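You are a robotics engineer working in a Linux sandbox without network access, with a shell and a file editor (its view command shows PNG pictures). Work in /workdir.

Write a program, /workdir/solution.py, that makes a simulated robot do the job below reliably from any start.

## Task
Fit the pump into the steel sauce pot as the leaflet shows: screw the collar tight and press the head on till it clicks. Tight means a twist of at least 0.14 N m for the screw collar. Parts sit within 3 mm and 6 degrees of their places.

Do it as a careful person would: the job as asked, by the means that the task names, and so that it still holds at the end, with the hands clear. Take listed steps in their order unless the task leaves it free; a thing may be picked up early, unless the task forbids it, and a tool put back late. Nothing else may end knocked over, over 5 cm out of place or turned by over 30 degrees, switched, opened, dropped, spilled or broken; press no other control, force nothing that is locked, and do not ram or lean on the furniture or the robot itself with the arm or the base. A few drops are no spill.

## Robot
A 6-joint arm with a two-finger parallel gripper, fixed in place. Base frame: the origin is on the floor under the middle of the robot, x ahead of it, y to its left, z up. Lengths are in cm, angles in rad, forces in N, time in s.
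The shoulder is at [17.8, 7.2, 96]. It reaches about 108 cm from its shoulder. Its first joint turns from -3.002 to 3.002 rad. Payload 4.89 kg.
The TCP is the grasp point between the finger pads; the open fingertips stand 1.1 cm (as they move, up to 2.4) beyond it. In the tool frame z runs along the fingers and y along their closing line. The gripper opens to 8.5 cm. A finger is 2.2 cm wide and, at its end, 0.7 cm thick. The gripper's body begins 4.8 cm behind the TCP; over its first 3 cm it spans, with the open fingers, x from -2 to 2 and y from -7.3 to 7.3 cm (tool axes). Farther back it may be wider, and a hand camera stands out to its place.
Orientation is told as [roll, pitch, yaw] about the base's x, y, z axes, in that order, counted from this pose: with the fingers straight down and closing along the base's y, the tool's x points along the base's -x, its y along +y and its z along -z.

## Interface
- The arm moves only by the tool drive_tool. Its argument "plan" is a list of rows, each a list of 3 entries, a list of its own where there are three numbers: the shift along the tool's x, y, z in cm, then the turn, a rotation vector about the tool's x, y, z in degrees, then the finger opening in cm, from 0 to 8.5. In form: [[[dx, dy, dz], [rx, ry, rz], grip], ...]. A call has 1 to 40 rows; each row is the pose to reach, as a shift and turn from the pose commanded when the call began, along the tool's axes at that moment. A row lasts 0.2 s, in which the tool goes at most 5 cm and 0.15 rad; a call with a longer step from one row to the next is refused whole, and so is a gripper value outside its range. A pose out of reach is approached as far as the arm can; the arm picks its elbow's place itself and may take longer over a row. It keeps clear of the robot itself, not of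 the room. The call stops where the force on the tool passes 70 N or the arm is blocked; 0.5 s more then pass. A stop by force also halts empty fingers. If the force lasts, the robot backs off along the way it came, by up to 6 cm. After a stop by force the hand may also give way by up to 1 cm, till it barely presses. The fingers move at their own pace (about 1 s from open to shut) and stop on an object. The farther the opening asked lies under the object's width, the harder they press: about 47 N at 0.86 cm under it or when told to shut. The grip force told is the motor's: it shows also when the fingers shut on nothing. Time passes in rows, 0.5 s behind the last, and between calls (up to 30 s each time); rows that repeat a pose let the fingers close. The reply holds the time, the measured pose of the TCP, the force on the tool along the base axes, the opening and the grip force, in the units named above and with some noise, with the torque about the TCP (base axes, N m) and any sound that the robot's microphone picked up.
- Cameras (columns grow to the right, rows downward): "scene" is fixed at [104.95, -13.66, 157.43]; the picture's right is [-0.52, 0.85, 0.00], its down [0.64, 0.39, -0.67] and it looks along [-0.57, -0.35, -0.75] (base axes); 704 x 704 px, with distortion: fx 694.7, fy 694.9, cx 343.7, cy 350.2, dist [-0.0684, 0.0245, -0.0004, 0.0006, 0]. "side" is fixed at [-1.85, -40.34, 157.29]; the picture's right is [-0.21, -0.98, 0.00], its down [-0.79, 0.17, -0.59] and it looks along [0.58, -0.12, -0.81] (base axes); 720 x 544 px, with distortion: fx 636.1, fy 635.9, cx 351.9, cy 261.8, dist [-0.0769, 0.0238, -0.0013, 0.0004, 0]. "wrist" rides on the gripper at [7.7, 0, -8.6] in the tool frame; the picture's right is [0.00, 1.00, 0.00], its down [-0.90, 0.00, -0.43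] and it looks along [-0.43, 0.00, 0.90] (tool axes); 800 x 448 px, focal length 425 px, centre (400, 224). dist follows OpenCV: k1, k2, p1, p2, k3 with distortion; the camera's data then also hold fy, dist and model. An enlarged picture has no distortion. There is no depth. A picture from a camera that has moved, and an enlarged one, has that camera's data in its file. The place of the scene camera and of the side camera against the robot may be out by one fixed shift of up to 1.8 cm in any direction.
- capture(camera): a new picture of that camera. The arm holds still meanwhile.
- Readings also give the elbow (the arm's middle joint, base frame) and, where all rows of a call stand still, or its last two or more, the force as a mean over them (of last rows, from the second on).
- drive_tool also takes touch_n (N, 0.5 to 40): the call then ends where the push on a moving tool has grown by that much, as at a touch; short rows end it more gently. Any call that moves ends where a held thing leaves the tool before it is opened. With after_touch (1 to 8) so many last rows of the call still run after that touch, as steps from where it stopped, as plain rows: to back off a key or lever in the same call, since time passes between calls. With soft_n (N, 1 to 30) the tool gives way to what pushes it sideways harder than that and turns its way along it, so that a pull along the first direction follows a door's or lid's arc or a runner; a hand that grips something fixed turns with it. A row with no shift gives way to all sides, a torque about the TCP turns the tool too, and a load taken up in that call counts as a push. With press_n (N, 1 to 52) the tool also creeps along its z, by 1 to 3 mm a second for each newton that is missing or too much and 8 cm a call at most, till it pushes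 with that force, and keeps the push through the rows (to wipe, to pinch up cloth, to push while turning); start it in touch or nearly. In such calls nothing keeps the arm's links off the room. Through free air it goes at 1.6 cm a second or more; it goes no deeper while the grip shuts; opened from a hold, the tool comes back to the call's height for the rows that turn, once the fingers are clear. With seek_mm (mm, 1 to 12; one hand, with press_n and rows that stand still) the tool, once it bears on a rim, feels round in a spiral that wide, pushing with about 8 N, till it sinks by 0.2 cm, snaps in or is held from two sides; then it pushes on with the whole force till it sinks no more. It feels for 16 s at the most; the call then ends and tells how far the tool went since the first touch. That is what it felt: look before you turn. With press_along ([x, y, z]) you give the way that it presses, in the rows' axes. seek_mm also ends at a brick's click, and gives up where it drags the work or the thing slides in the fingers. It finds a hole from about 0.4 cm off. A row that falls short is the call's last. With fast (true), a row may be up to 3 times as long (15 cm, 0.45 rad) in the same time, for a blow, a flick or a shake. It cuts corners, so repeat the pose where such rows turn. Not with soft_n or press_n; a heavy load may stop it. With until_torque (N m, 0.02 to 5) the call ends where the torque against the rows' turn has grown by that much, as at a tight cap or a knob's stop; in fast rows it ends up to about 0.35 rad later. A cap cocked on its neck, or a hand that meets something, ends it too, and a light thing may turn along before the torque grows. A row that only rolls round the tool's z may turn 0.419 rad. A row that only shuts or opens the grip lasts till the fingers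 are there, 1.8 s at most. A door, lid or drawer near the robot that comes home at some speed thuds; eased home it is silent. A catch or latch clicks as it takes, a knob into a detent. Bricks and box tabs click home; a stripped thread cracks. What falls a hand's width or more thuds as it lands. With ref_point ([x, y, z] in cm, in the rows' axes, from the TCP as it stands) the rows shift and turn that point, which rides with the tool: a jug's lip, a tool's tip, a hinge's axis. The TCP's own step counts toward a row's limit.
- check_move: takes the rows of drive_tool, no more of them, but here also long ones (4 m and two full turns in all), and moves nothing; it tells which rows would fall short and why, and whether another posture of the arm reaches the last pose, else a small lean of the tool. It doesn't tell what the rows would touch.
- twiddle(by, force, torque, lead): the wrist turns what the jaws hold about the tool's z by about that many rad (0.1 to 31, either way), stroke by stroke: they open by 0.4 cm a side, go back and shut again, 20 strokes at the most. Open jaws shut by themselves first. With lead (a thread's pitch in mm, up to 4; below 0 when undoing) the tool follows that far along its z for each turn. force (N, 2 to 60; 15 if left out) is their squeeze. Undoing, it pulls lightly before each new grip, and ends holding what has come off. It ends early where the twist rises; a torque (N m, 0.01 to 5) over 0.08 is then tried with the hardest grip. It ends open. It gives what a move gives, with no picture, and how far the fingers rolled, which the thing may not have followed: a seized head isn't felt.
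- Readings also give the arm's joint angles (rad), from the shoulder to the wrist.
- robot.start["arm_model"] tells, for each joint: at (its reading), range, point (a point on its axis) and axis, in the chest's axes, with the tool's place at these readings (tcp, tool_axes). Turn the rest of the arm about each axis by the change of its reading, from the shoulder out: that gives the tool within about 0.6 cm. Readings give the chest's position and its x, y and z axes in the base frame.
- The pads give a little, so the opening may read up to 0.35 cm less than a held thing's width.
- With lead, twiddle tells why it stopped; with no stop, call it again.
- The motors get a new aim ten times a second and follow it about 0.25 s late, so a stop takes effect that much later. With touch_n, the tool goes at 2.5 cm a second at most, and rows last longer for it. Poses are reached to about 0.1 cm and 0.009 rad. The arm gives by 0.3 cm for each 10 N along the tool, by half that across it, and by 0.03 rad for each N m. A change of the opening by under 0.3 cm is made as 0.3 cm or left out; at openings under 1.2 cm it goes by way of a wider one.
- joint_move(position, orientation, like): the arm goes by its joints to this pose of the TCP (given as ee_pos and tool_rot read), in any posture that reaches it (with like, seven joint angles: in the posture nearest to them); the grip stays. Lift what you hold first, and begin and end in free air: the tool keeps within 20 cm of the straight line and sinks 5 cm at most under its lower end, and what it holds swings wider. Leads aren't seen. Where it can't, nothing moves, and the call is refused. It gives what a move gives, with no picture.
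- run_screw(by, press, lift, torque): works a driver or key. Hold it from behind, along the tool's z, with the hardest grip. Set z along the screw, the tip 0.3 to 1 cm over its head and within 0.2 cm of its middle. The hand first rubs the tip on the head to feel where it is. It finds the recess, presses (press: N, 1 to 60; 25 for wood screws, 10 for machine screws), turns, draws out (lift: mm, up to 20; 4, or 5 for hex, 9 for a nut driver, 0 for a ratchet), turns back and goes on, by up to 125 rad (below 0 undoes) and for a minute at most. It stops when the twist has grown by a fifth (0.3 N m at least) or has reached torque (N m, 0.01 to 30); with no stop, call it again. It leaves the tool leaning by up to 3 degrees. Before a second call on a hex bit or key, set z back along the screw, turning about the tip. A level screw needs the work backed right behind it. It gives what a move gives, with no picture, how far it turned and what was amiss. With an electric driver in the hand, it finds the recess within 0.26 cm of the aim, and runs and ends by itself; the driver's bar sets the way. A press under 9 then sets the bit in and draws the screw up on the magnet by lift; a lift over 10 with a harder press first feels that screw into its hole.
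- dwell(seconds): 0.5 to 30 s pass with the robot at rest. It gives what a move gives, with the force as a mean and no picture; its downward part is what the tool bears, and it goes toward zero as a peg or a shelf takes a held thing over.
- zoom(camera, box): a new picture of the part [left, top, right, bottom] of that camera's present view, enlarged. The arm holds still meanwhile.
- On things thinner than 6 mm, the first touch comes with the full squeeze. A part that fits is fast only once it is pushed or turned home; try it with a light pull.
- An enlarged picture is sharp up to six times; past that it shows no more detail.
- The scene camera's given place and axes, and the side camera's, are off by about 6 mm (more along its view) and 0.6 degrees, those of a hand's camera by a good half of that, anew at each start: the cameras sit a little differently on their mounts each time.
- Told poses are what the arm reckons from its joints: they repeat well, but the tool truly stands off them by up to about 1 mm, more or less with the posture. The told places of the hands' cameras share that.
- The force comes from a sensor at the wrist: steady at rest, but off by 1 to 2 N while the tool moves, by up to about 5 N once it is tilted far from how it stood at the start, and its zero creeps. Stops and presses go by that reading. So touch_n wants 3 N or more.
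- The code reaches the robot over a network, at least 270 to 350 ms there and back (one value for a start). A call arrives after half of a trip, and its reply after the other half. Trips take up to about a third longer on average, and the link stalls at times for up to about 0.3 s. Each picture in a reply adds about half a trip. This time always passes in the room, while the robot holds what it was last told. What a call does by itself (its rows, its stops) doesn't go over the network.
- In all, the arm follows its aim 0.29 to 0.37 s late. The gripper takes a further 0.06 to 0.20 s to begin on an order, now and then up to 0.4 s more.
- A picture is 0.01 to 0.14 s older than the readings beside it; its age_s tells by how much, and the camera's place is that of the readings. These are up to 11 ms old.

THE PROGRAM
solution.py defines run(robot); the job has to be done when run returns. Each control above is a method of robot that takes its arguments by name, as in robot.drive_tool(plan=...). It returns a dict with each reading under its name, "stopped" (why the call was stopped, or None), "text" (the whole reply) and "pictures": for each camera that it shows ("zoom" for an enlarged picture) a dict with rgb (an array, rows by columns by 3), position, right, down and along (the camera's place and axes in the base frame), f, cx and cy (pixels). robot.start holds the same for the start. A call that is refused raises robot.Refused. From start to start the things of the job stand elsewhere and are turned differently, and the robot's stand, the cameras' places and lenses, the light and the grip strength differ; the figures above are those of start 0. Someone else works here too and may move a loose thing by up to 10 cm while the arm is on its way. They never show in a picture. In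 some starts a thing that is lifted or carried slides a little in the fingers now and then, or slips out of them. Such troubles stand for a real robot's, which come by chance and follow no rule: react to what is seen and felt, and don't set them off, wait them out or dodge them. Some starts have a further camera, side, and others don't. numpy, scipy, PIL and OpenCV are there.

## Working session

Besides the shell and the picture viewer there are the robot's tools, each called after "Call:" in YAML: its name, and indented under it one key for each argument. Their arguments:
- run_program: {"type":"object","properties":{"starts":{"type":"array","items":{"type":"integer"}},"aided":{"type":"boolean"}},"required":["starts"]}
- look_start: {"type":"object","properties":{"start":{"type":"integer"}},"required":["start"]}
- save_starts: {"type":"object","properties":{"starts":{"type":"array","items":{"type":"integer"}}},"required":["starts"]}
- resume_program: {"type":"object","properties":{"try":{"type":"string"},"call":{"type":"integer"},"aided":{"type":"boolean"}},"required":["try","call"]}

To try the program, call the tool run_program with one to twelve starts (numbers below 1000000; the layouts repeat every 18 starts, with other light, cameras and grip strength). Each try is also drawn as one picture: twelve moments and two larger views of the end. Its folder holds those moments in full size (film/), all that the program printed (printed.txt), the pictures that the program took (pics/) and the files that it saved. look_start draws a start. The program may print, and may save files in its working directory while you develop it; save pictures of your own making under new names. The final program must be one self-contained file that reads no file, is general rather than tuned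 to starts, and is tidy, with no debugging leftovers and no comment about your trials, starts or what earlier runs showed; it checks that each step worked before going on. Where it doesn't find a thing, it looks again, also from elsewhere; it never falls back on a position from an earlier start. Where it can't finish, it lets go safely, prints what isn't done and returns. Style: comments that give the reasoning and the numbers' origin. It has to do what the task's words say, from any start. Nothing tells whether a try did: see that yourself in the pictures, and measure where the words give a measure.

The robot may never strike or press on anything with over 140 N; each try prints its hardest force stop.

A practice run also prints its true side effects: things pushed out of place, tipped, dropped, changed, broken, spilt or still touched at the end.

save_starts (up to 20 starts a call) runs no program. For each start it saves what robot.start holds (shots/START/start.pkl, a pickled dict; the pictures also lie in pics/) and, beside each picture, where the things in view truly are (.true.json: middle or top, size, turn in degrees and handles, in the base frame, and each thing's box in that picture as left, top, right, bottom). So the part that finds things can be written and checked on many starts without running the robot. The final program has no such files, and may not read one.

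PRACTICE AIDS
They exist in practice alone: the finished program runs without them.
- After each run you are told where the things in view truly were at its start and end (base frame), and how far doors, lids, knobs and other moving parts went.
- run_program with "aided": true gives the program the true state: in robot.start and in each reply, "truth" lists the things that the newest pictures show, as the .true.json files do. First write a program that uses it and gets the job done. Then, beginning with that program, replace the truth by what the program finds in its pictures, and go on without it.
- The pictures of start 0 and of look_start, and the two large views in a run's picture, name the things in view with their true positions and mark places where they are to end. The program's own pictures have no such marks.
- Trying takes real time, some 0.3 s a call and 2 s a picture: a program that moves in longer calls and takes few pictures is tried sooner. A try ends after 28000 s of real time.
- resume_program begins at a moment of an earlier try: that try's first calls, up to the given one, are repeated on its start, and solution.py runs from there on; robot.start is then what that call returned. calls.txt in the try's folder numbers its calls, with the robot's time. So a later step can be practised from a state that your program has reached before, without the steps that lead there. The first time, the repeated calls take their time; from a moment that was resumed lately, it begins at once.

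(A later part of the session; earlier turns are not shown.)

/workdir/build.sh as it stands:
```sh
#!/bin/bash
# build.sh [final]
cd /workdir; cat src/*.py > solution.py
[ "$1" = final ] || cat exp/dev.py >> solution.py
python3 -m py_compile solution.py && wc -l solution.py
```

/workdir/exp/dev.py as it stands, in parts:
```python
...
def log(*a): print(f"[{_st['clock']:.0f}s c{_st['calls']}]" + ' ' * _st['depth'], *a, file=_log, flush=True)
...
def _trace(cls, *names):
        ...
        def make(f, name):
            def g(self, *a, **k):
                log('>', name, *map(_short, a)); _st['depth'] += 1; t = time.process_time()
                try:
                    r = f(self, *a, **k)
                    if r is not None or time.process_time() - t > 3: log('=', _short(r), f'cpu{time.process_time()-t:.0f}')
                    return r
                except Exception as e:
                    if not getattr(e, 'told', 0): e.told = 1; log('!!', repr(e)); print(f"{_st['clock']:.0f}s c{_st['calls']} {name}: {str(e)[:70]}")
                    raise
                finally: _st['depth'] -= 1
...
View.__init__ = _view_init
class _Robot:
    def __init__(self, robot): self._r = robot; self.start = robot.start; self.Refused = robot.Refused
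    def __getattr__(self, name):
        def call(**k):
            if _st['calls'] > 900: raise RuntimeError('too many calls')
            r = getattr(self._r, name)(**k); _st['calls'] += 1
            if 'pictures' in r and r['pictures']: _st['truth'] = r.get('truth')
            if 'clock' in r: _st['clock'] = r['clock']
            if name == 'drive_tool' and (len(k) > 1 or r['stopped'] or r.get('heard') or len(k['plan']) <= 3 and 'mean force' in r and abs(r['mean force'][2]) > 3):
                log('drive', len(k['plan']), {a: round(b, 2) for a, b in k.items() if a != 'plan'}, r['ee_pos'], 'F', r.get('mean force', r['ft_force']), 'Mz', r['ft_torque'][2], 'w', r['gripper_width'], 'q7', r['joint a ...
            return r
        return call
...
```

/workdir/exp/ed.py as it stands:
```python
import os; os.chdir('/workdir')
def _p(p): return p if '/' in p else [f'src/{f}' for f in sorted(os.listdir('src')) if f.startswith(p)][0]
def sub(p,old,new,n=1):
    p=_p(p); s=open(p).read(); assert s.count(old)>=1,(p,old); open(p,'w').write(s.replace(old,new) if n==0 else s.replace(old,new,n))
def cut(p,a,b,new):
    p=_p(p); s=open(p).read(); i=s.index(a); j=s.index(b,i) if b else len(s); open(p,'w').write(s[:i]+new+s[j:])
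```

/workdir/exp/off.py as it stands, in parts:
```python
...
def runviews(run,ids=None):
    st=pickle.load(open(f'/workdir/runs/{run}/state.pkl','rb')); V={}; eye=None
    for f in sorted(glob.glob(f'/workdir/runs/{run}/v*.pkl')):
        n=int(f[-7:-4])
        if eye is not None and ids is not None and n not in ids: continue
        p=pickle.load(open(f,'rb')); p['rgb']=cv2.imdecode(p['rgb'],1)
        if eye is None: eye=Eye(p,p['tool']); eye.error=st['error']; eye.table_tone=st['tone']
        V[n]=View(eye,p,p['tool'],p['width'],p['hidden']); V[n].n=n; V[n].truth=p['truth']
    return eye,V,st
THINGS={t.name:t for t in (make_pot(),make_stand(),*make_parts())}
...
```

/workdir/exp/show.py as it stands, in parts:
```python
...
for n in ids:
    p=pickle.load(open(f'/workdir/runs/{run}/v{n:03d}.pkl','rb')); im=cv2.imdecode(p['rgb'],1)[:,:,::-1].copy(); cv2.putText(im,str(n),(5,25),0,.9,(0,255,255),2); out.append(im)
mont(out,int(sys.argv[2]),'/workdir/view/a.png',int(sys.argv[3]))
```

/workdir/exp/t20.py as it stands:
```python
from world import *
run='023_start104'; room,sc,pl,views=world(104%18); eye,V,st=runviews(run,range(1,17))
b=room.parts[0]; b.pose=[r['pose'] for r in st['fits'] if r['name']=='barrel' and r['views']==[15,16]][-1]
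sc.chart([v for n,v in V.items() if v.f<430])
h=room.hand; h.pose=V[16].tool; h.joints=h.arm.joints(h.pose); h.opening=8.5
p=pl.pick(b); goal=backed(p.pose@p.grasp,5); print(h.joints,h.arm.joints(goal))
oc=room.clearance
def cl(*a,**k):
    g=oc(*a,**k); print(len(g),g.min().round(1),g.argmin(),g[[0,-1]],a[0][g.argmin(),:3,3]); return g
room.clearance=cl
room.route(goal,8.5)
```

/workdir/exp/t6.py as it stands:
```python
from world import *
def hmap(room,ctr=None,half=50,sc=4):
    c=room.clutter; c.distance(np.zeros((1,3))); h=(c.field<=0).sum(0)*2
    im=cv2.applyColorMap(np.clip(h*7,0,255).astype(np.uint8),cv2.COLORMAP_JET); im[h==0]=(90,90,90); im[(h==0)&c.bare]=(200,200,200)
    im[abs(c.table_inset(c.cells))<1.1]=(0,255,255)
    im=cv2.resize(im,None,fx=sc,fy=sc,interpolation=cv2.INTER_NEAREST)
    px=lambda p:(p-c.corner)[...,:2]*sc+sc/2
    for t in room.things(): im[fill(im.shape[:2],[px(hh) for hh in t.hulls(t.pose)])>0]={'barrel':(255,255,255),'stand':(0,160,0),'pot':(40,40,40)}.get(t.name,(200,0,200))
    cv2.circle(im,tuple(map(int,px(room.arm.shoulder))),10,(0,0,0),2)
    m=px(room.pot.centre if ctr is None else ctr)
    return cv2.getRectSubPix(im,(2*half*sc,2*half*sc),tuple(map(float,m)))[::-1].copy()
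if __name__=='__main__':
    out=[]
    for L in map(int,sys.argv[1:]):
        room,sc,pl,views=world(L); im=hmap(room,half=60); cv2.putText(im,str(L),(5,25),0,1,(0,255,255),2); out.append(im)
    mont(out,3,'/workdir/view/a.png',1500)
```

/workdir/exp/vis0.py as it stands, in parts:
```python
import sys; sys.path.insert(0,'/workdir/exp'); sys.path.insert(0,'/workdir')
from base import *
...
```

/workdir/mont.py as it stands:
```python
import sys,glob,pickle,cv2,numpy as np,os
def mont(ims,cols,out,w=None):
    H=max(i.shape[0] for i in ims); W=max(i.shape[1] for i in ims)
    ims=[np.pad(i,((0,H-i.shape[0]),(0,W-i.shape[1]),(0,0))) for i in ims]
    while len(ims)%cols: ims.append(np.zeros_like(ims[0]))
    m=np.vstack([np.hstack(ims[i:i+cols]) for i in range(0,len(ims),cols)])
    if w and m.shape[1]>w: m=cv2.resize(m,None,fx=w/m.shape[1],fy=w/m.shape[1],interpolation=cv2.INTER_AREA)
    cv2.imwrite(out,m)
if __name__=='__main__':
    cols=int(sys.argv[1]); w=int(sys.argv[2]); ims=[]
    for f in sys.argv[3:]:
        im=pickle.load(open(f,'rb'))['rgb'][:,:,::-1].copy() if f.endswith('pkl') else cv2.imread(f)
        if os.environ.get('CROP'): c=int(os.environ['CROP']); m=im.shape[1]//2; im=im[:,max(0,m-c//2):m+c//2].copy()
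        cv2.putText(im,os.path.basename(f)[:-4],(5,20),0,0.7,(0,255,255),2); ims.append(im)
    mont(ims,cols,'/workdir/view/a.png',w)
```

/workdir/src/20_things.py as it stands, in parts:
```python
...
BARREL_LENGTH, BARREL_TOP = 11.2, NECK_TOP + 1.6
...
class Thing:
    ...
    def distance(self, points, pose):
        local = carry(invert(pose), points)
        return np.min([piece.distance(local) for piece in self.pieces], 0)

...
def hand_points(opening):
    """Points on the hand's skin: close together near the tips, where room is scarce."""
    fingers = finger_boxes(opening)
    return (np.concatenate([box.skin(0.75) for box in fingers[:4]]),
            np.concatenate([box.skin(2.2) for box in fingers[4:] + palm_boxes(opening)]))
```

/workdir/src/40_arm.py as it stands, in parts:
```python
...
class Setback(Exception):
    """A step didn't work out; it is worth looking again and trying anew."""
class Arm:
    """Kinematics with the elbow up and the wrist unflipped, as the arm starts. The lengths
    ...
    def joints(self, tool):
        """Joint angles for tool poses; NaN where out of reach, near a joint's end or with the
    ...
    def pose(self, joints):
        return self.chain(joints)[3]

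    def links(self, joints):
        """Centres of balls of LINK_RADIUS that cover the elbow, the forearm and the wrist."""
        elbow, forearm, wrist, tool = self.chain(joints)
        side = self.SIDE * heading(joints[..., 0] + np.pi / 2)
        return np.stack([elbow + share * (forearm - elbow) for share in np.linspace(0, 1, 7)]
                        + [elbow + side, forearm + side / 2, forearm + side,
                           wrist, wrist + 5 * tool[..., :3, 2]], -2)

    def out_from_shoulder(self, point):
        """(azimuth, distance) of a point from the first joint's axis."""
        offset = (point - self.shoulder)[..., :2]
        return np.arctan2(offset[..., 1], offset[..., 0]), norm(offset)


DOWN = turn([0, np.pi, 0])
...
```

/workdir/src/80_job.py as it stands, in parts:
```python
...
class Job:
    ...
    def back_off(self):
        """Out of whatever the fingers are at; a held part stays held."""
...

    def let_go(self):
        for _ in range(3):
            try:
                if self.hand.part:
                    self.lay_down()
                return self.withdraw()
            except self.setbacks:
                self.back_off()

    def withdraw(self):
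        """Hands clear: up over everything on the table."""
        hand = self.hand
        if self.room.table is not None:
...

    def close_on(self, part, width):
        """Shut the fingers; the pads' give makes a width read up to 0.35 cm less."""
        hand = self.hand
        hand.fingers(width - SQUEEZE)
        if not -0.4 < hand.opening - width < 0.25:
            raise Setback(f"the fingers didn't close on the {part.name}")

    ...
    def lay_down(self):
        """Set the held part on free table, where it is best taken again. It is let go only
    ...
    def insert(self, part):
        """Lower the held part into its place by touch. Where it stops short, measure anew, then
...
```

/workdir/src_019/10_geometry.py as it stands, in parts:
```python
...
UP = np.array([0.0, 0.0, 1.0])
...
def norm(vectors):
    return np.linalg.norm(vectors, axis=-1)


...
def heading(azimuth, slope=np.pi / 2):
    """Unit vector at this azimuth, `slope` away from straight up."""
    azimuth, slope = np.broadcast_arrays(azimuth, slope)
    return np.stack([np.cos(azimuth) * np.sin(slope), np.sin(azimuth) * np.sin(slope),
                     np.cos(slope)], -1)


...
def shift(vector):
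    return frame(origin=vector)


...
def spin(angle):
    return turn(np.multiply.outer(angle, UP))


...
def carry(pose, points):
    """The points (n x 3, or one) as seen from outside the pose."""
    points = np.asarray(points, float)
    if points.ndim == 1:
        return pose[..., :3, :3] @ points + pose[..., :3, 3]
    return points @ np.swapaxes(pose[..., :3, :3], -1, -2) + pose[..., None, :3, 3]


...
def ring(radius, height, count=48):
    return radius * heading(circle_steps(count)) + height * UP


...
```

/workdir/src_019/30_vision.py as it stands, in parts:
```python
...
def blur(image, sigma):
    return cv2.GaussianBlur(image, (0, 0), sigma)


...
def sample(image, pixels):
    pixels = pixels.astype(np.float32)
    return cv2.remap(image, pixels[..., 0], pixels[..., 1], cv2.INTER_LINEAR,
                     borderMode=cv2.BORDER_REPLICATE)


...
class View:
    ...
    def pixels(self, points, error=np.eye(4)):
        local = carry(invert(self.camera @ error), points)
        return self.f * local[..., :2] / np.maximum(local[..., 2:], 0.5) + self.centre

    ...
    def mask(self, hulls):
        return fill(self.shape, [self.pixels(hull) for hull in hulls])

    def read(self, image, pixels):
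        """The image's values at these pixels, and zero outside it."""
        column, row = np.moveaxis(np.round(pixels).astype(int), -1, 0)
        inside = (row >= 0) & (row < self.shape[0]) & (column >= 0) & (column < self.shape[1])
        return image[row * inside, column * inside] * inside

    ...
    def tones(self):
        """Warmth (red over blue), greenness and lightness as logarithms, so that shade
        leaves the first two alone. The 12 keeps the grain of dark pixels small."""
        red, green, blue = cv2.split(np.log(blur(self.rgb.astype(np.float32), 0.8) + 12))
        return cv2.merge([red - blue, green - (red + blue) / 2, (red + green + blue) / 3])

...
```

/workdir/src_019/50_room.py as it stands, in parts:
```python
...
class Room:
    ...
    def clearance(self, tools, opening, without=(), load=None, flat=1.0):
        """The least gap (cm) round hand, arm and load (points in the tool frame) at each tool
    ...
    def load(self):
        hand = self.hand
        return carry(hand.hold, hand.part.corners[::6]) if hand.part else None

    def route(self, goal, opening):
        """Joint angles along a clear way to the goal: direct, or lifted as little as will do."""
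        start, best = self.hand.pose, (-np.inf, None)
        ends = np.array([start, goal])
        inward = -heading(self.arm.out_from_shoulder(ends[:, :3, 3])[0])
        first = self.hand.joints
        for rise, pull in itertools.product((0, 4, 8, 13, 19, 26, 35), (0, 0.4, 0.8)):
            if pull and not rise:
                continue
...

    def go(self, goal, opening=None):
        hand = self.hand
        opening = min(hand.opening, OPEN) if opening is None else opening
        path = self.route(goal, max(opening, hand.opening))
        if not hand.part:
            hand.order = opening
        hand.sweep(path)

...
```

```bash
cd /workdir && for f in runs/01[3-9]*/log.txt runs/023*/log.txt; do grep -B12 "slipped out" $f | grep -E "> take|slipped|leaves|left|stopped" | sed -E 's/ +/ /g; s/tilt.*//' | cut -c1-190 | sed "s|^|$(basename $(dirname $f)) |"; done
```

```text
015_start13 [442s c188] > take head <[37.24 57.11 74.13] 
015_start13 [474s c196] drive 27 {} [39.96, 57.29, 87.02] F [0.8, -0.4, 0.4] Mz -0.01 w 2.85 q7 -0.604 stopped in row 8: the held thing left the tool; the commanded pose is now the measured one
015_start13 [474s c196] !! Setback('the head slipped out of the fingers')
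015_start8 [81s c28] > take barrel <[25.64 59.74 74.78] 
015_start8 [120s c42] drive 38 {'touch_n': 4.0} [51.4, 41.59, 90.5] F [-0.8, -0.5, 1.4] Mz -0.11 w 1.6 q7 -1.248 stopped in row 27: the held thing left the tool; the commanded pose is now the measured 
015_start8 [120s c42] !! Setback('the barrel slipped out of the fingers')
018_start15 [191s c68] > take spring <[33.91 65.58 73.97] 
018_start15 [208s c75] drive 13 {} [33.67, 51.32, 94.9] F [-0.5, -0.3, 0.1] Mz 0.0 w 0.73 q7 -1.773 thud stopped in row 13: the held thing left the tool; the commanded pose is now the measured on
018_start15 [208s c75] !! Setback('the spring slipped out of the fingers')
018_start15 [615s c237] > take head <[50.76 26.11 73.97] 
018_start15 [650s c244] drive 16 {} [42.94, 40.44, 93.23] F [0.5, -0.5, 1.3] Mz 0.01 w 2.88 q7 1.803 thud stopped in row 11: the held thing left the tool; the commanded pose is now the measured on
018_start15 [650s c244] !! Setback('the head slipped out of the fingers')
018_start6 [451s c181] > take head <[ 37.56 -41.37 74.03] 
018_start6 [483s c188] drive 38 {} [42.17, -47.53, 96.66] F [0.1, 0.6, 0.2] Mz -0.02 w 2.89 q7 -0.74 stopped in row 16: the held thing left the tool; the commanded pose is now the measured on
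018_start6 [483s c188] !! Setback('the head slipped out of the fingers')
018_start6 [529s c206] > take head <[ 49.36 -36.24 75.23] 
018_start6 [544s c213] drive 4 {} [52.01, -38.98, 80.36] F [-1.3, -1.7, -0.2] Mz -0.26 w 2.85 q7 0.103 stopped in row 4: the held thing left the tool; the commanded pose is now the measured one
018_start6 [544s c213] !! Setback('the head slipped out of the fingers')
018_start6 [567s c221] > take head <[ 49.51 -37.85 75.23] 
018_start6 [589s c229] drive 40 {} [51.84, -42.79, 94.27] F [0.0, 0.6, -0.4] Mz 0.02 w 2.85 q7 0.047 thud stopped in row 13: the held thing left the tool; the commanded pose is now the measured on
018_start6 [589s c229] !! Setback('the head slipped out of the fingers')
018_start7 [516s c203] > take head <[41.5 29.48 73.98] 
018_start7 [550s c211] drive 40 {} [42.05, 32.55, 83.42] F [0.2, 0.1, 0.1] Mz -0.05 w 2.88 q7 -1.52 stopped in row 13: the held thing left the tool; the commanded pose is now the measured on
018_start7 [550s c211] !! Setback('the head slipped out of the fingers')
019_start15 [126s c42] > take barrel <[73.57 30.17 74.77] 
019_start15 [150s c50] drive 4 {} [62.87, 24.18, 80.44] F [-1.3, 0.6, -0.1] Mz -0.08 w 1.65 q7 2.78 stopped in row 4: the held thing left the tool; the commanded pose is now the measured one
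019_start15 [150s c50] !! Setback('the barrel slipped out of the fingers')
019_start15 [161s c56] > take barrel <[73.36 29.29 74.77] 
019_start15 [178s c64] drive 29 {} [56.27, 22.43, 88.56] F [-0.9, -0.5, 0.4] Mz 0.01 w 1.6 q7 2.532 stopped in row 9: the held thing left the tool; the commanded pose is now the measured one
019_start15 [178s c64] !! Setback('the barrel slipped out of the fingers')
019_start17 [135s c52] > take spring <[49.99 71.98 73.89] 
019_start17 [148s c58] drive 4 {} [49.98, 71.95, 81.27] F [0.1, -0.5, -1.1] Mz 0.0 w 0.59 q7 -1.744 stopped in row 4: the held thing left the tool; the commanded pose is now the measured one
019_start17 [148s c58] !! Setback('the spring slipped out of the fingers')
023_start105 [187s c68] > take spring <[33.86 65.58 73.87] 
023_start105 [203s c75] drive 17 {} [39.36, 47.31, 92.68] F [0.3, 0.6, -0.6] Mz 0.01 w 0.56 q7 -0.48 thud stopped in row 12: the held thing left the tool; the commanded pose is now the measured on
023_start105 [203s c75] !! Setback('the spring slipped out of the fingers')
023_start105 [535s c215] > take head <[50.71 26.13 73.93] 
023_start105 [571s c223] drive 16 {} [49.28, 30.77, 84.26] F [0.4, -0.4, -1.0] Mz 0.03 w 2.84 q7 1.431 stopped in row 5: the held thing left the tool; the commanded pose is now the measured one
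023_start105 [571s c223] !! Setback('the head slipped out of the fingers')
```

```bash
cd /workdir && cat > /tmp/e3.py <<'E'
import sys; sys.path.insert(0,'/workdir/exp')
from ed import *
cut('50','    def route(self','    def go(self','''    def detours(self, ends):
        """Joint angles to pass between two tool poses: none, then the two ends lifted and drawn
        in ever more, and at last by way of an upright hand high over the pot's side of the table."""
        yield np.zeros((0, 6))
        inward = -heading(self.arm.out_from_shoulder(ends[:, :3, 3])[0])
        lifted = []
        for rise, pull in itertools.product((4, 8, 13, 19, 26, 35), (0, 0.4, 0.8)):
            lifts = np.maximum(ends[:, 2, 3].min() + rise - ends[:, 2, 3], rise / 3)
            lifted.append(self.arm.joints(shift(lifts[:, None] * (UP + pull * inward)) @ ends))
            yield lifted[-1]
        for first, last in lifted if self.pot.pose is not None else ():
            aloft = self.arm.joints(self.aloft(self.pot.centre))
            yield np.array([first, np.r_[aloft[:5], (first[5] + last[5]) / 2], last])

    def aloft(self, point):
        """An upright tool pose in that direction, 7 cm over the tallest thing on the table."""
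        azimuth = self.arm.out_from_shoulder(point)[0]
        place = self.arm.shoulder + 50 * heading(azimuth)
        return shift(np.r_[place[:2], self.table + 36]) @ spin(azimuth) @ DOWN

    def route(self, goal, opening):
        """Joint angles, close together, along the first clear way to the goal."""
        ends, best = np.array([self.hand.pose, goal]), (-np.inf, None)
        for between in self.detours(ends):
            stops = np.r_[[self.hand.joints], between, [self.arm.joints(goal)]]
            if not np.isfinite(stops).all():
                continue
            turns = abs(np.diff(stops, axis=0))
            counts = (turns.max(1) / 0.06 + turns[:, :3].max(1) / 0.025).astype(int) + 2
            path = np.concatenate([np.linspace(*leg) for leg in zip(stops, stops[1:], counts)])
            tools = self.arm.pose(path)
            gaps = self.clearance(tools, opening, load=self.load())
            gaps[~np.isfinite(gaps)] = 0 if len(between) else -1
            # 2 cm on the way; next to the ends no more than they have themselves.
            away = norm(tools[:, None, :3, 3] - ends[:, :3, 3])
            spare = (gaps - np.minimum((gaps[[0, -1]] - 0.25 + 0.15 * away).min(1), 2.0)).min()
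            if spare >= 0:
                return path
            best = max(best, (spare, path), key=lambda entry: entry[0])
        if best[0] < -1.2:
            raise Setback("there is no clear way for the arm")
        return best[1]

''')
cut('80','    def let_go(self):','    def close_on','''    def let_go(self):
        """End with empty hands, clear of everything."""
        hand, room = self.hand, self.room
        for _ in range(3 if room.clutter else 0):
            try:
                if hand.part:
                    self.lay_down()
                return room.go(room.aloft(hand.pose[:3, 3]))
            except self.setbacks:
                self.back_off()

''')
sub('exp/dev.py','''            r = getattr(self._r, name)(**k); _st['calls'] += 1
''','''            r = _inject(self._r, name, k) or getattr(self._r, name)(**k); _st['calls'] += 1
''')
sub('exp/dev.py','class _Robot:','''_DROP = 0
_rng = np.random.default_rng(); _when = {}
def _inject(robot, name, k):
    h = _st['job'] and _st['job'].hand
    if not _DROP or name != 'drive_tool' or not h or not h.part or len(k) > 1 or len(k['plan']) < 6: return
    n = _when.setdefault(h.part.name, [int(_rng.choice([0, 0, 0, 1, 1])) if _rng.random() < _DROP else -1]); n[0] -= 1
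    if n[0] != -1: return
    at = int(_rng.integers(1, len(k['plan']))); plan = (k['plan'] + k['plan'][-1:] * 5)[:at + 4]
    robot.drive_tool(plan=[[a, b, g if i < at else h.held_width + 1.0] for i, (a, b, g) in enumerate(plan)]); _st['calls'] += 1
    r = robot.drive_tool(plan=[[[0, 0, 0], [0, 0, 0], float(h.order)]] * 2); r['stopped'] = 'INJECTED DROP'; return r
class _Robot:''')
sub('exp/dev.py',"""print(f"{_st['clock']:.0f}s c{_st['calls']} {name}: {str(e)[:70]}")""","""print(f"c{_st['calls']} {str(e).replace('the ', '')[:32]}", end='; ')""")
E
python /tmp/e3.py && cd exp && python t20.py | tail -3; cd ..; sed -i 's/^_DROP = .*/_DROP = 1/' exp/dev.py; ./build.sh
```

```text
189 -3.5 29 [3.82 1.09] [  7.09 -54.73 107.19]
177 -2.7 21 [3.82 1.09] [  6.98 -60.61 113.35]
247 -7.5 197 [3.82 1.09] [  2.02 -46.36 106.41]
2262 solution.py
```

```bash
cd /workdir/exp && cat >> t20.py <<'E'
room.clearance=oc
path=room.route(goal,8.5); tools=h.arm.pose(path); g=oc(tools,8.5); k=g.argmin(); print('chosen',len(path),g.min(),k,path[k])
pts=np.r_[carry(tools[k],np.concatenate(hand_points(8.5)))]; L=h.arm.links(path[k])
print(room.clutter.distance(pts).min(), (room.clutter.distance(L)-6).round(1),(Arm.BODY[1].distance(L)-6).round(1),L[room.clutter.distance(L).argmin()])
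from t6 import hmap
cv2.imwrite('../view/a.png',hmap(room,half=70,sc=4))
E
python t20.py | tail -3
```

```text
247 -7.5 197 [3.82 1.09] [  2.02 -46.36 106.41]
chosen 115 1.0205038713750731 111 [-1.77  0.42  2.3   3.22  1.34  2.42]
21.85886035350049 [36.2 35.3 34.3 33.5 31.8 28.3 25.5 48.8 28.1 31.6 25.1 24.3] [ 2.   1.5  1.   1.5  2.7  4.6  6.7 15.1 11.4 17.  22.1 24.6] [ 11.24 -46.63  99.75]
```

View /workdir/view/a.png

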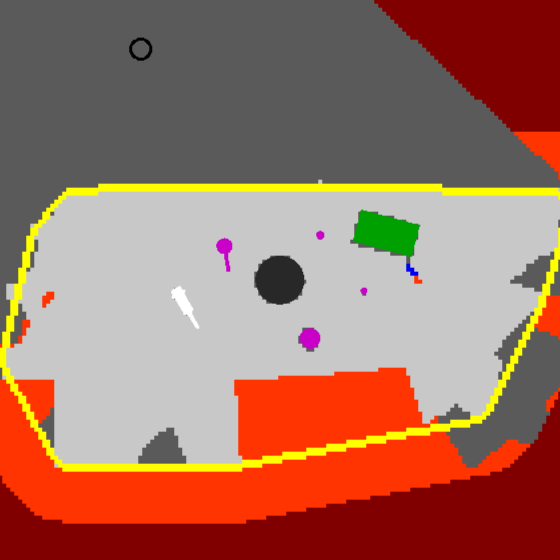

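Call:
run_program:
  starts: [112,113,114,115,116,117,118,119]
  aided: true

```text
start 112: the program ran to its end; ended at 493 s after 185 calls; force stops 0; side effects: none; picture: runs/024_start112/film.png
truly, at the start (base frame, cm): steel sauce pot middle [45.4, -48.5, 80.3], turned -113.0 degrees; pump barrel middle [80.9, -46.7, 75.3], turned -135.0 degrees; pump spring middle [62.4, -26.8, 74.8], turned -176.0 degrees; pump plunger middle [47.3, -31.1, 77.3], turned 8.0 degrees; screw collar middle [32.3, -38.0, 75.7], turned 136.0 degrees; pump head middle [18.4, -51.2, 75.5], turned -77.0 degrees; pump parts stand middle [62.1, -33.6, 76.2], turned -169.0 degrees
truly, at the end (base frame, cm): steel sauce pot middle [45.4, -48.5, 80.3], turned -113.0 degrees; pump barrel middle [45.3, -48.5, 82.6], turned -65.0 degrees; pump spring middle [49.2, -51.4, 87.0], turned 72.0 degrees; pump plunger middle [47.1, -32.0, 77.3], turned 3.0 degrees; screw collar middle [32.3, -38.0, 75.7], turned 136.0 degrees; pump head middle [18.4, -51.2, 75.5], turned -77.0 degrees; pump parts stand middle [62.1, -33.6, 76.2], turned -169.0 degrees
c37 barrel slipped out of fingers; c86 spring slipped out of fingers; c111 fingers didn't close on spring; c123 fingers didn't close on spring; c134 fingers didn't close on spring; c146 fingers didn't close on spring; c158 fingers didn't close on spring; c171 fingers didn't close on spring; c182 fingers didn't close on spring; Not done (the fingers didn't close on the spring): drop the spring into the barrel; set the plunger on the spring; put the collar on; screw the collar tight; press the head on; turn the spout over the label
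end 493s pics 58 cpu 77

start 113: the program ran to its end; ended at 1116 s after 430 calls; force stops 0; side effects: none; picture: runs/024_start113/film.png
truly, at the start (base frame, cm): steel sauce pot middle [37.9, 56.0, 80.3], turned 66.0 degrees; pump barrel middle [31.1, 74.0, 75.3], turned 160.0 degrees; pump spring middle [48.8, 69.3, 75.8], turned 103.0 degrees; pump plunger middle [49.7, 83.2, 78.3], turned 0.0 degrees; screw collar middle [53.0, 54.0, 75.7], turned 84.0 degrees; pump head middle [40.1, 37.3, 75.5], turned -129.0 degrees
truly, at the end (base frame, cm): steel sauce pot middle [37.9, 56.0, 80.3], turned 65.0 degrees; pump barrel middle [37.9, 56.0, 82.6], turned 94.0 degrees; pump spring middle [38.0, 55.8, 84.0], turned -105.0 degrees; pump plunger middle [37.9, 56.0, 89.1], turned -135.0 degrees; screw collar middle [37.9, 56.0, 87.0], turned 54.0 degrees; pump head middle [39.9, 54.9, 92.9], turned 63.0 degrees
c37 barrel slipped out of fingers; c102 spring slipped out of fingers; c172 plunger slipped out of fingers; c235 collar slipped out of fingers; c344 head slipped out of fingers; end 1115s pics 110 cpu 133

start 114: the program ran to its end; ended at 421 s after 167 calls; force stops 0; side effects: none; picture: runs/024_start114/film.png
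truly, at the start (base frame, cm): steel sauce pot middle [46.3, -60.5, 80.3], turned 5.0 degrees; pump barrel middle [65.1, -34.8, 75.3], turned -50.0 degrees; pump spring middle [58.3, -56.2, 75.8], turned -91.0 degrees; pump plunger middle [82.3, -45.3, 77.3], turned 24.0 degrees; screw collar middle [54.1, -46.6, 75.7], turned -28.0 degrees; pump head middle [36.2, -39.5, 75.5], turned -145.0 degrees
truly, at the end (base frame, cm): steel sauce pot middle [46.3, -60.5, 80.3], turned 5.0 degrees; pump barrel middle [46.3, -60.5, 82.6], turned 80.0 degrees; pump spring middle [67.7, -72.3, 74.8], turned 72.0 degrees; pump plunger middle [82.3, -45.3, 77.3], turned 24.0 degrees; screw collar middle [54.1, -46.6, 75.7], turned -28.0 degrees; pump head middle [36.2, -39.5, 75.5], turned -145.0 degrees
c41 barrel slipped out of fingers; c111 spring slipped out of fingers; c130 there is no room to take spring; c136 there is no room to take spring; c142 there is no room to take spring; c147 there is no room to take spring; c153 there is no room to take spring; c159 there is no room to take spring; c165 there is no room to take spring; Not done (there is no room to take the spring): drop the spring into the barrel; set the plunger on the spring; put the collar on; screw the collar tight; press the head on; turn the spout over the label
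end 421s pics 59 cpu 75

start 115: the program ran to its end; ended at 903 s after 371 calls; force stops 0; side effects: none; picture: runs/024_start115/film.png
truly, at the start (base frame, cm): steel sauce pot middle [31.6, 47.2, 80.3], turned -140.0 degrees; pump barrel middle [31.6, 58.5, 75.3], turned -114.0 degrees; pump spring middle [51.1, 52.9, 75.8], turned 14.0 degrees; pump plunger middle [45.8, 38.4, 77.3], turned -163.0 degrees; screw collar middle [34.0, 31.7, 75.7], turned -35.0 degrees; pump head middle [43.7, 30.4, 75.5], turned 113.0 degrees; pump parts stand middle [40.9, 67.3, 76.2], turned -77.0 degrees
truly, at the end (base frame, cm): steel sauce pot middle [31.6, 47.2, 80.3], turned -140.0 degrees; pump barrel middle [31.6, 47.1, 82.6], turned -38.0 degrees; pump spring middle [31.6, 47.0, 84.0], turned -5.0 degrees; pump plunger middle [31.6, 47.1, 89.1], turned -101.0 degrees; screw collar middle [31.6, 47.2, 87.0], turned -51.0 degrees; pump head middle [30.2, 48.9, 92.9], turned -141.0 degrees
c37 barrel slipped out of fingers; c88 spring slipped out of fingers; c106 plunger slipped out of fingers; c170 collar slipped out of fingers; c278 head slipped out of fingers; end 903s pics 94 cpu 105

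start 116: the program ran to its end; ended at 1153 s after 437 calls; force stops 0; side effects: none; picture: runs/024_start116/film.png
truly, at the start (base frame, cm): steel sauce pot middle [51.4, 43.1, 80.3], turned -10.0 degrees; pump barrel middle [29.3, 63.9, 75.3], turned 141.0 degrees; pump spring middle [50.3, 63.9, 75.8], turned -51.0 degrees; pump plunger middle [41.1, 61.7, 77.3], turned 132.0 degrees; screw collar middle [32.2, 49.7, 75.7], turned 77.0 degrees; pump head middle [51.3, 24.3, 75.5], turned 3.0 degrees; leaflet middle [73.9, 63.9, 87.3], turned -77.0 degrees
truly, at the end (base frame, cm): steel sauce pot middle [51.4, 43.1, 80.3], turned -10.0 degrees; pump barrel middle [51.3, 43.1, 82.6], turned 77.0 degrees; pump spring middle [47.6, 40.8, 86.0], turned -60.0 degrees; pump plunger middle [51.3, 43.0, 85.5], turned -166.0 degrees; screw collar middle [32.2, 49.7, 75.7], turned 77.0 degrees; pump head middle [51.3, 24.3, 75.5], turned 3.0 degrees
c37 barrel slipped out of fingers; c103 spring slipped out of fingers; c120 plunger slipped out of fingers; c194 plunger doesn't go in; c244 plunger doesn't sit right; c282 plunger wasn't found; c324 plunger wasn't found; c370 plunger wasn't found; c400 plunger wasn't found; c434 plunger wasn't found; Not done (the plunger wasn't found): set the plunger on the spring; put the collar on; screw the collar tight; press the head on; turn the spout over the label
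end 1152s pics 161 cpu 193

start 117: the program ran to its end; ended at 511 s after 177 calls; force stops 0; side effects: sp spring on the floor; picture: runs/024_start117/film.png
truly, at the start (base frame, cm): steel sauce pot middle [25.3, -53.3, 80.3], turned 33.0 degrees; pump barrel middle [35.3, -43.1, 75.3], turned 120.0 degrees; pump spring middle [57.7, -44.5, 74.8], turned 117.0 degrees; pump plunger middle [54.2, -52.9, 74.8], turned 23.0 degrees; screw collar middle [27.7, -73.5, 75.7], turned 85.0 degrees; pump head middle [42.3, -63.7, 75.5], turned 10.0 degrees; pump parts stand middle [47.8, -45.6, 76.2], turned -153.0 degrees
truly, at the end (base frame, cm): steel sauce pot middle [25.3, -53.3, 80.3], turned 33.0 degrees; pump barrel middle [25.4, -53.3, 82.6], turned -60.0 degrees; pump spring middle [27.9, -20.5, 0.8], turned -155.0 degrees; pump plunger middle [54.3, -52.9, 74.8], turned 24.0 degrees; screw collar middle [27.7, -73.5, 75.7], turned 85.0 degrees; pump head middle [42.3, -63.7, 75.5], turned 10.0 degrees; pump parts stand middle [47.8, -45.6, 76.2], turned -153.0 degrees
c52 barrel slipped out of fingers; c104 spring slipped out of fingers; c132 there is no room to take spring; c144 fingers didn't close on spring; c150 there is no room to take spring; c156 there is no room to take spring; c162 there is no room to take spring; c168 there is no room to take spring; c174 there is no room to take spring; Not done (there is no room to take the spring): drop the spring into the barrel; set the plunger on the spring; put the collar on; screw the collar tight; press the head on; turn the spout over the label
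end 511s pics 60 cpu 102

start 118: the program ran to its end; ended at 1222 s after 501 calls; force stops 0; side effects: none; picture: runs/024_start118/film.png
truly, at the start (base frame, cm): steel sauce pot middle [62.6, -42.0, 80.3], turned -42.0 degrees; pump barrel middle [90.4, -39.8, 76.2], turned 117.0 degrees; pump spring middle [74.7, -53.9, 75.8], turned -22.0 degrees; pump plunger middle [42.8, -53.9, 77.3], turned 169.0 degrees; screw collar middle [52.7, -60.3, 75.7], turned -99.0 degrees; pump head middle [66.0, -61.5, 75.5], turned 87.0 degrees; fountain crown middle [1.5, -56.8, 75.3], turned 0.0 degrees
truly, at the end (base frame, cm): steel sauce pot middle [62.6, -42.0, 80.3], turned -42.0 degrees; pump barrel middle [62.7, -42.0, 82.6], turned -41.0 degrees; pump spring middle [64.1, -46.6, 86.0], turned 13.0 degrees; pump plunger middle [37.1, -52.9, 77.3], turned -83.0 degrees; screw collar middle [52.7, -60.3, 75.7], turned -99.0 degrees; pump head middle [66.0, -61.5, 75.5], turned 87.0 degrees
c38 barrel slipped out of fingers; c52 barrel slipped out of fingers; c104 spring slipped out of fingers; c122 plunger slipped out of fingers; c178 plunger slipped out of fingers; c235 plunger doesn't go in; c283 plunger doesn't go in; c328 plunger slipped out of fingers; c402 plunger doesn't go in; c450 plunger doesn't go in; c498 plunger doesn't go in; Not done (the plunger doesn't go in): set the plunger on the spring; put the collar on; screw the collar tight; press the head on; turn the spout over the label
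end 1222s pics 134 cpu 102

start 119: the program ran to its end; ended at 419 s after 152 calls; force stops 0; side effects: none; picture: runs/024_start119/film.png
truly, at the start (base frame, cm): steel sauce pot middle [44.5, 50.9, 80.3], turned -109.0 degrees; pump barrel middle [36.0, 83.9, 75.3], turned 76.0 degrees; pump spring middle [41.1, 63.8, 76.8], turned -36.0 degrees; pump plunger middle [55.4, 36.6, 77.3], turned 9.0 degrees; screw collar middle [42.1, 33.5, 75.7], turned -37.0 degrees; pump head middle [30.2, 55.1, 75.5], turned -127.0 degrees
truly, at the end (base frame, cm): steel sauce pot middle [44.5, 50.9, 80.3], turned -109.0 degrees; pump barrel middle [44.4, 50.8, 82.6], turned 178.0 degrees; pump spring middle [38.4, 41.1, 74.8], turned 180.0 degrees; pump plunger middle [55.9, 48.0, 74.8], turned -93.0 degrees; screw collar middle [42.1, 33.5, 75.7], turned -37.0 degrees; pump head middle [30.2, 55.1, 75.5], turned -127.0 degrees
c37 barrel slipped out of fingers; c78 spring slipped out of fingers; c96 plunger slipped out of fingers; c113 there is no room to take plunger; c119 there is no room to take plunger; c125 there is no room to take plunger; c131 there is no room to take plunger; c137 there is no room to take plunger; c143 there is no room to take plunger; c149 there is no room to take plunger; Not done (there is no room to take the plunger): set the plunger on the spring; put the collar on; screw the collar tight; press the head on; turn the spout over the label
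end 419s pics 50 cpu 69
```

```bash
cd /workdir && cat > exp/t21.py <<'E'
from off import *
import re
rows=[]
for f in sorted(glob.glob('/workdir/runs/0[12]*/log.txt')):
    run=f.split('/')[-2]; t=open(f).read()
    if not os.path.exists(f'/workdir/runs/{run}/state.pkl'): continue
    for m in re.finditer(r'> spring_inside\n.*?fit pot v\[(\d+)\].*\n.*= ([\d.]+)',t):
        n=int(m[1])+1; p=pickle.load(open(f'/workdir/runs/{run}/v{n:03d}.pkl','rb'))
        s=[x for x in p['truth'] or [] if 'spring' in x['name']]
        inside=bool(s) and abs(s[0]['centre'][2]-84)<.2
        rows.append((run,n,float(m[2]),inside))
pickle.dump(rows,open('springs.pkl','wb'))
print([(r[0][2:],r[2]) for r in rows if not r[3]], min(r[2] for r in rows if r[3]),len(rows))
out=[]
for run,n,sc,ins in [r for r in rows if not r[3]]+[r for r in rows if r[3]][::3]:
    p=pickle.load(open(f'/workdir/runs/{run}/v{n:03d}.pkl','rb')); im=cv2.imdecode(p['rgb'],1)[94:354,270:530,::-1].copy()
    cv2.putText(im,f'{run[-3:]} {sc} {ins}',(3,18),0,.6,(0,255,255),2); out.append(im)
mont(out,7,'/workdir/view/a.png',1500)
E
cd exp; python t21.py
```

```text
[('5_start0', 0.09), ('5_start13', 0.55), ('5_start4', 0.42), ('5_start5', 0.43), ('5_start8', 0.16), ('5_start9', 0.25), ('4_start112', 0.62), ('4_start113', 0.17), ('4_start114', 0.45), ('4_start116', 0.85), ('4_start117', 0.55), ('4_start118', 0.78), ('4_start119', 0.79)] 0.85 49
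```

View /workdir/view/a.png

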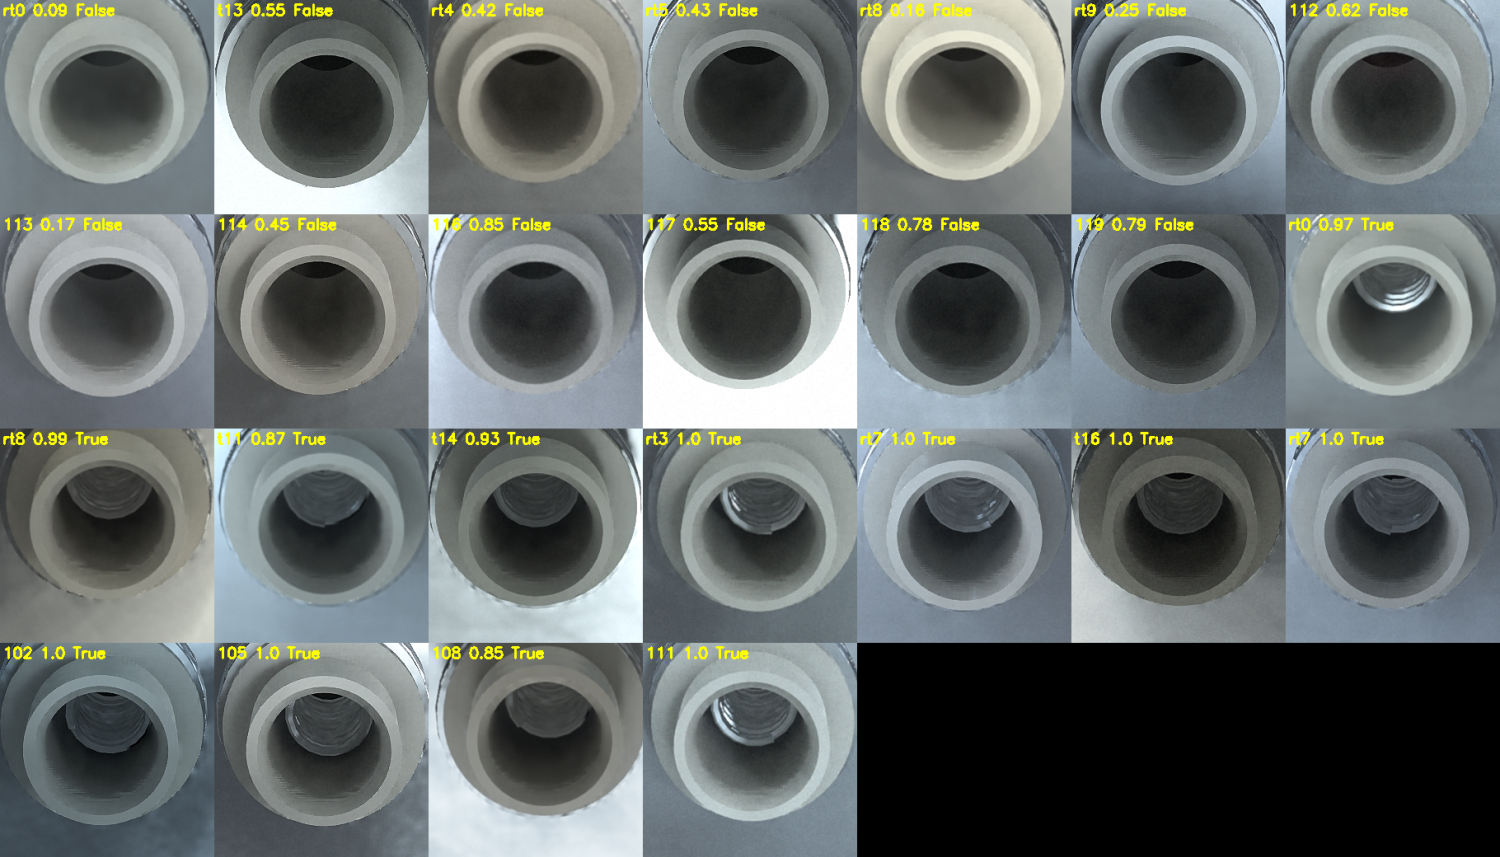

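```bash
cd /workdir/exp && cat > t22.py <<'E'
from off import *
R={True:[],False:[]}
for run,n,sc,ins in pickle.load(open('springs.pkl','rb')):
    eye,V,st=runviews(run,[n]); v=V[n]
    bar=[r for r in st['fits'] if r['name']=='barrel' and max(r['views'])<n and not r['held']][-1]['pose']
    mouth=carry(bar,BARREL_LENGTH*UP); sp=THINGS['spring']
    inside=v.mask([mouth+ring(0.85,0)]); light=blur(v.tones[...,2],2)
    tops=np.r_[mouth[:2],st['table']+sp.seat+3.5]+np.r_[[0*UP],ring(0.12,0,6),ring(0.25,0,12)]
    wire,wall=(v.pixels(tops[:,None]+ring(r,0)) for r in (0.66,0.9))
    seen=v.read(inside,wire)*v.read(inside,wall)
    s=((sample(light,wire)-sample(light,wall))*seen).sum(1)/(seen.sum(1)+3)
    R[ins].append((round(float(s.max()),2),int(seen[0].sum())))
print(sorted(R[False]));print(sorted(R[True]))
E
python t22.py
```

```text
[(-0.05, 19), (-0.03, 19), (0.0, 0), (0.0, 0), (0.0, 0), (0.0, 0), (0.0, 0), (0.0, 6), (0.01, 0), (0.01, 19), (0.01, 19), (0.03, 18), (0.05, 19)]
[(0.48, 19), (0.51, 19), (0.53, 19), (0.54, 19), (0.54, 19), (0.55, 19), (0.56, 19), (0.58, 18), (0.58, 19), (0.58, 19), (0.59, 18), (0.59, 19), (0.59, 19), (0.6, 19), (0.6, 19), (0.6, 19), (0.61, 19), (0.61, 19), (0.62, 18), (0.63, 18), (0.63, 19), (0.63, 19), (0.63, 19), (0.64, 18), (0.65, 18), (0.65, 19), (0.66, 18), (0.67, 18), (0.67, 19), (0.68, 19), (0.69, 19), (0.71, 19), (0.73, 19), (0.74, 19), (0.75, 19), (0.81, 19)]
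```

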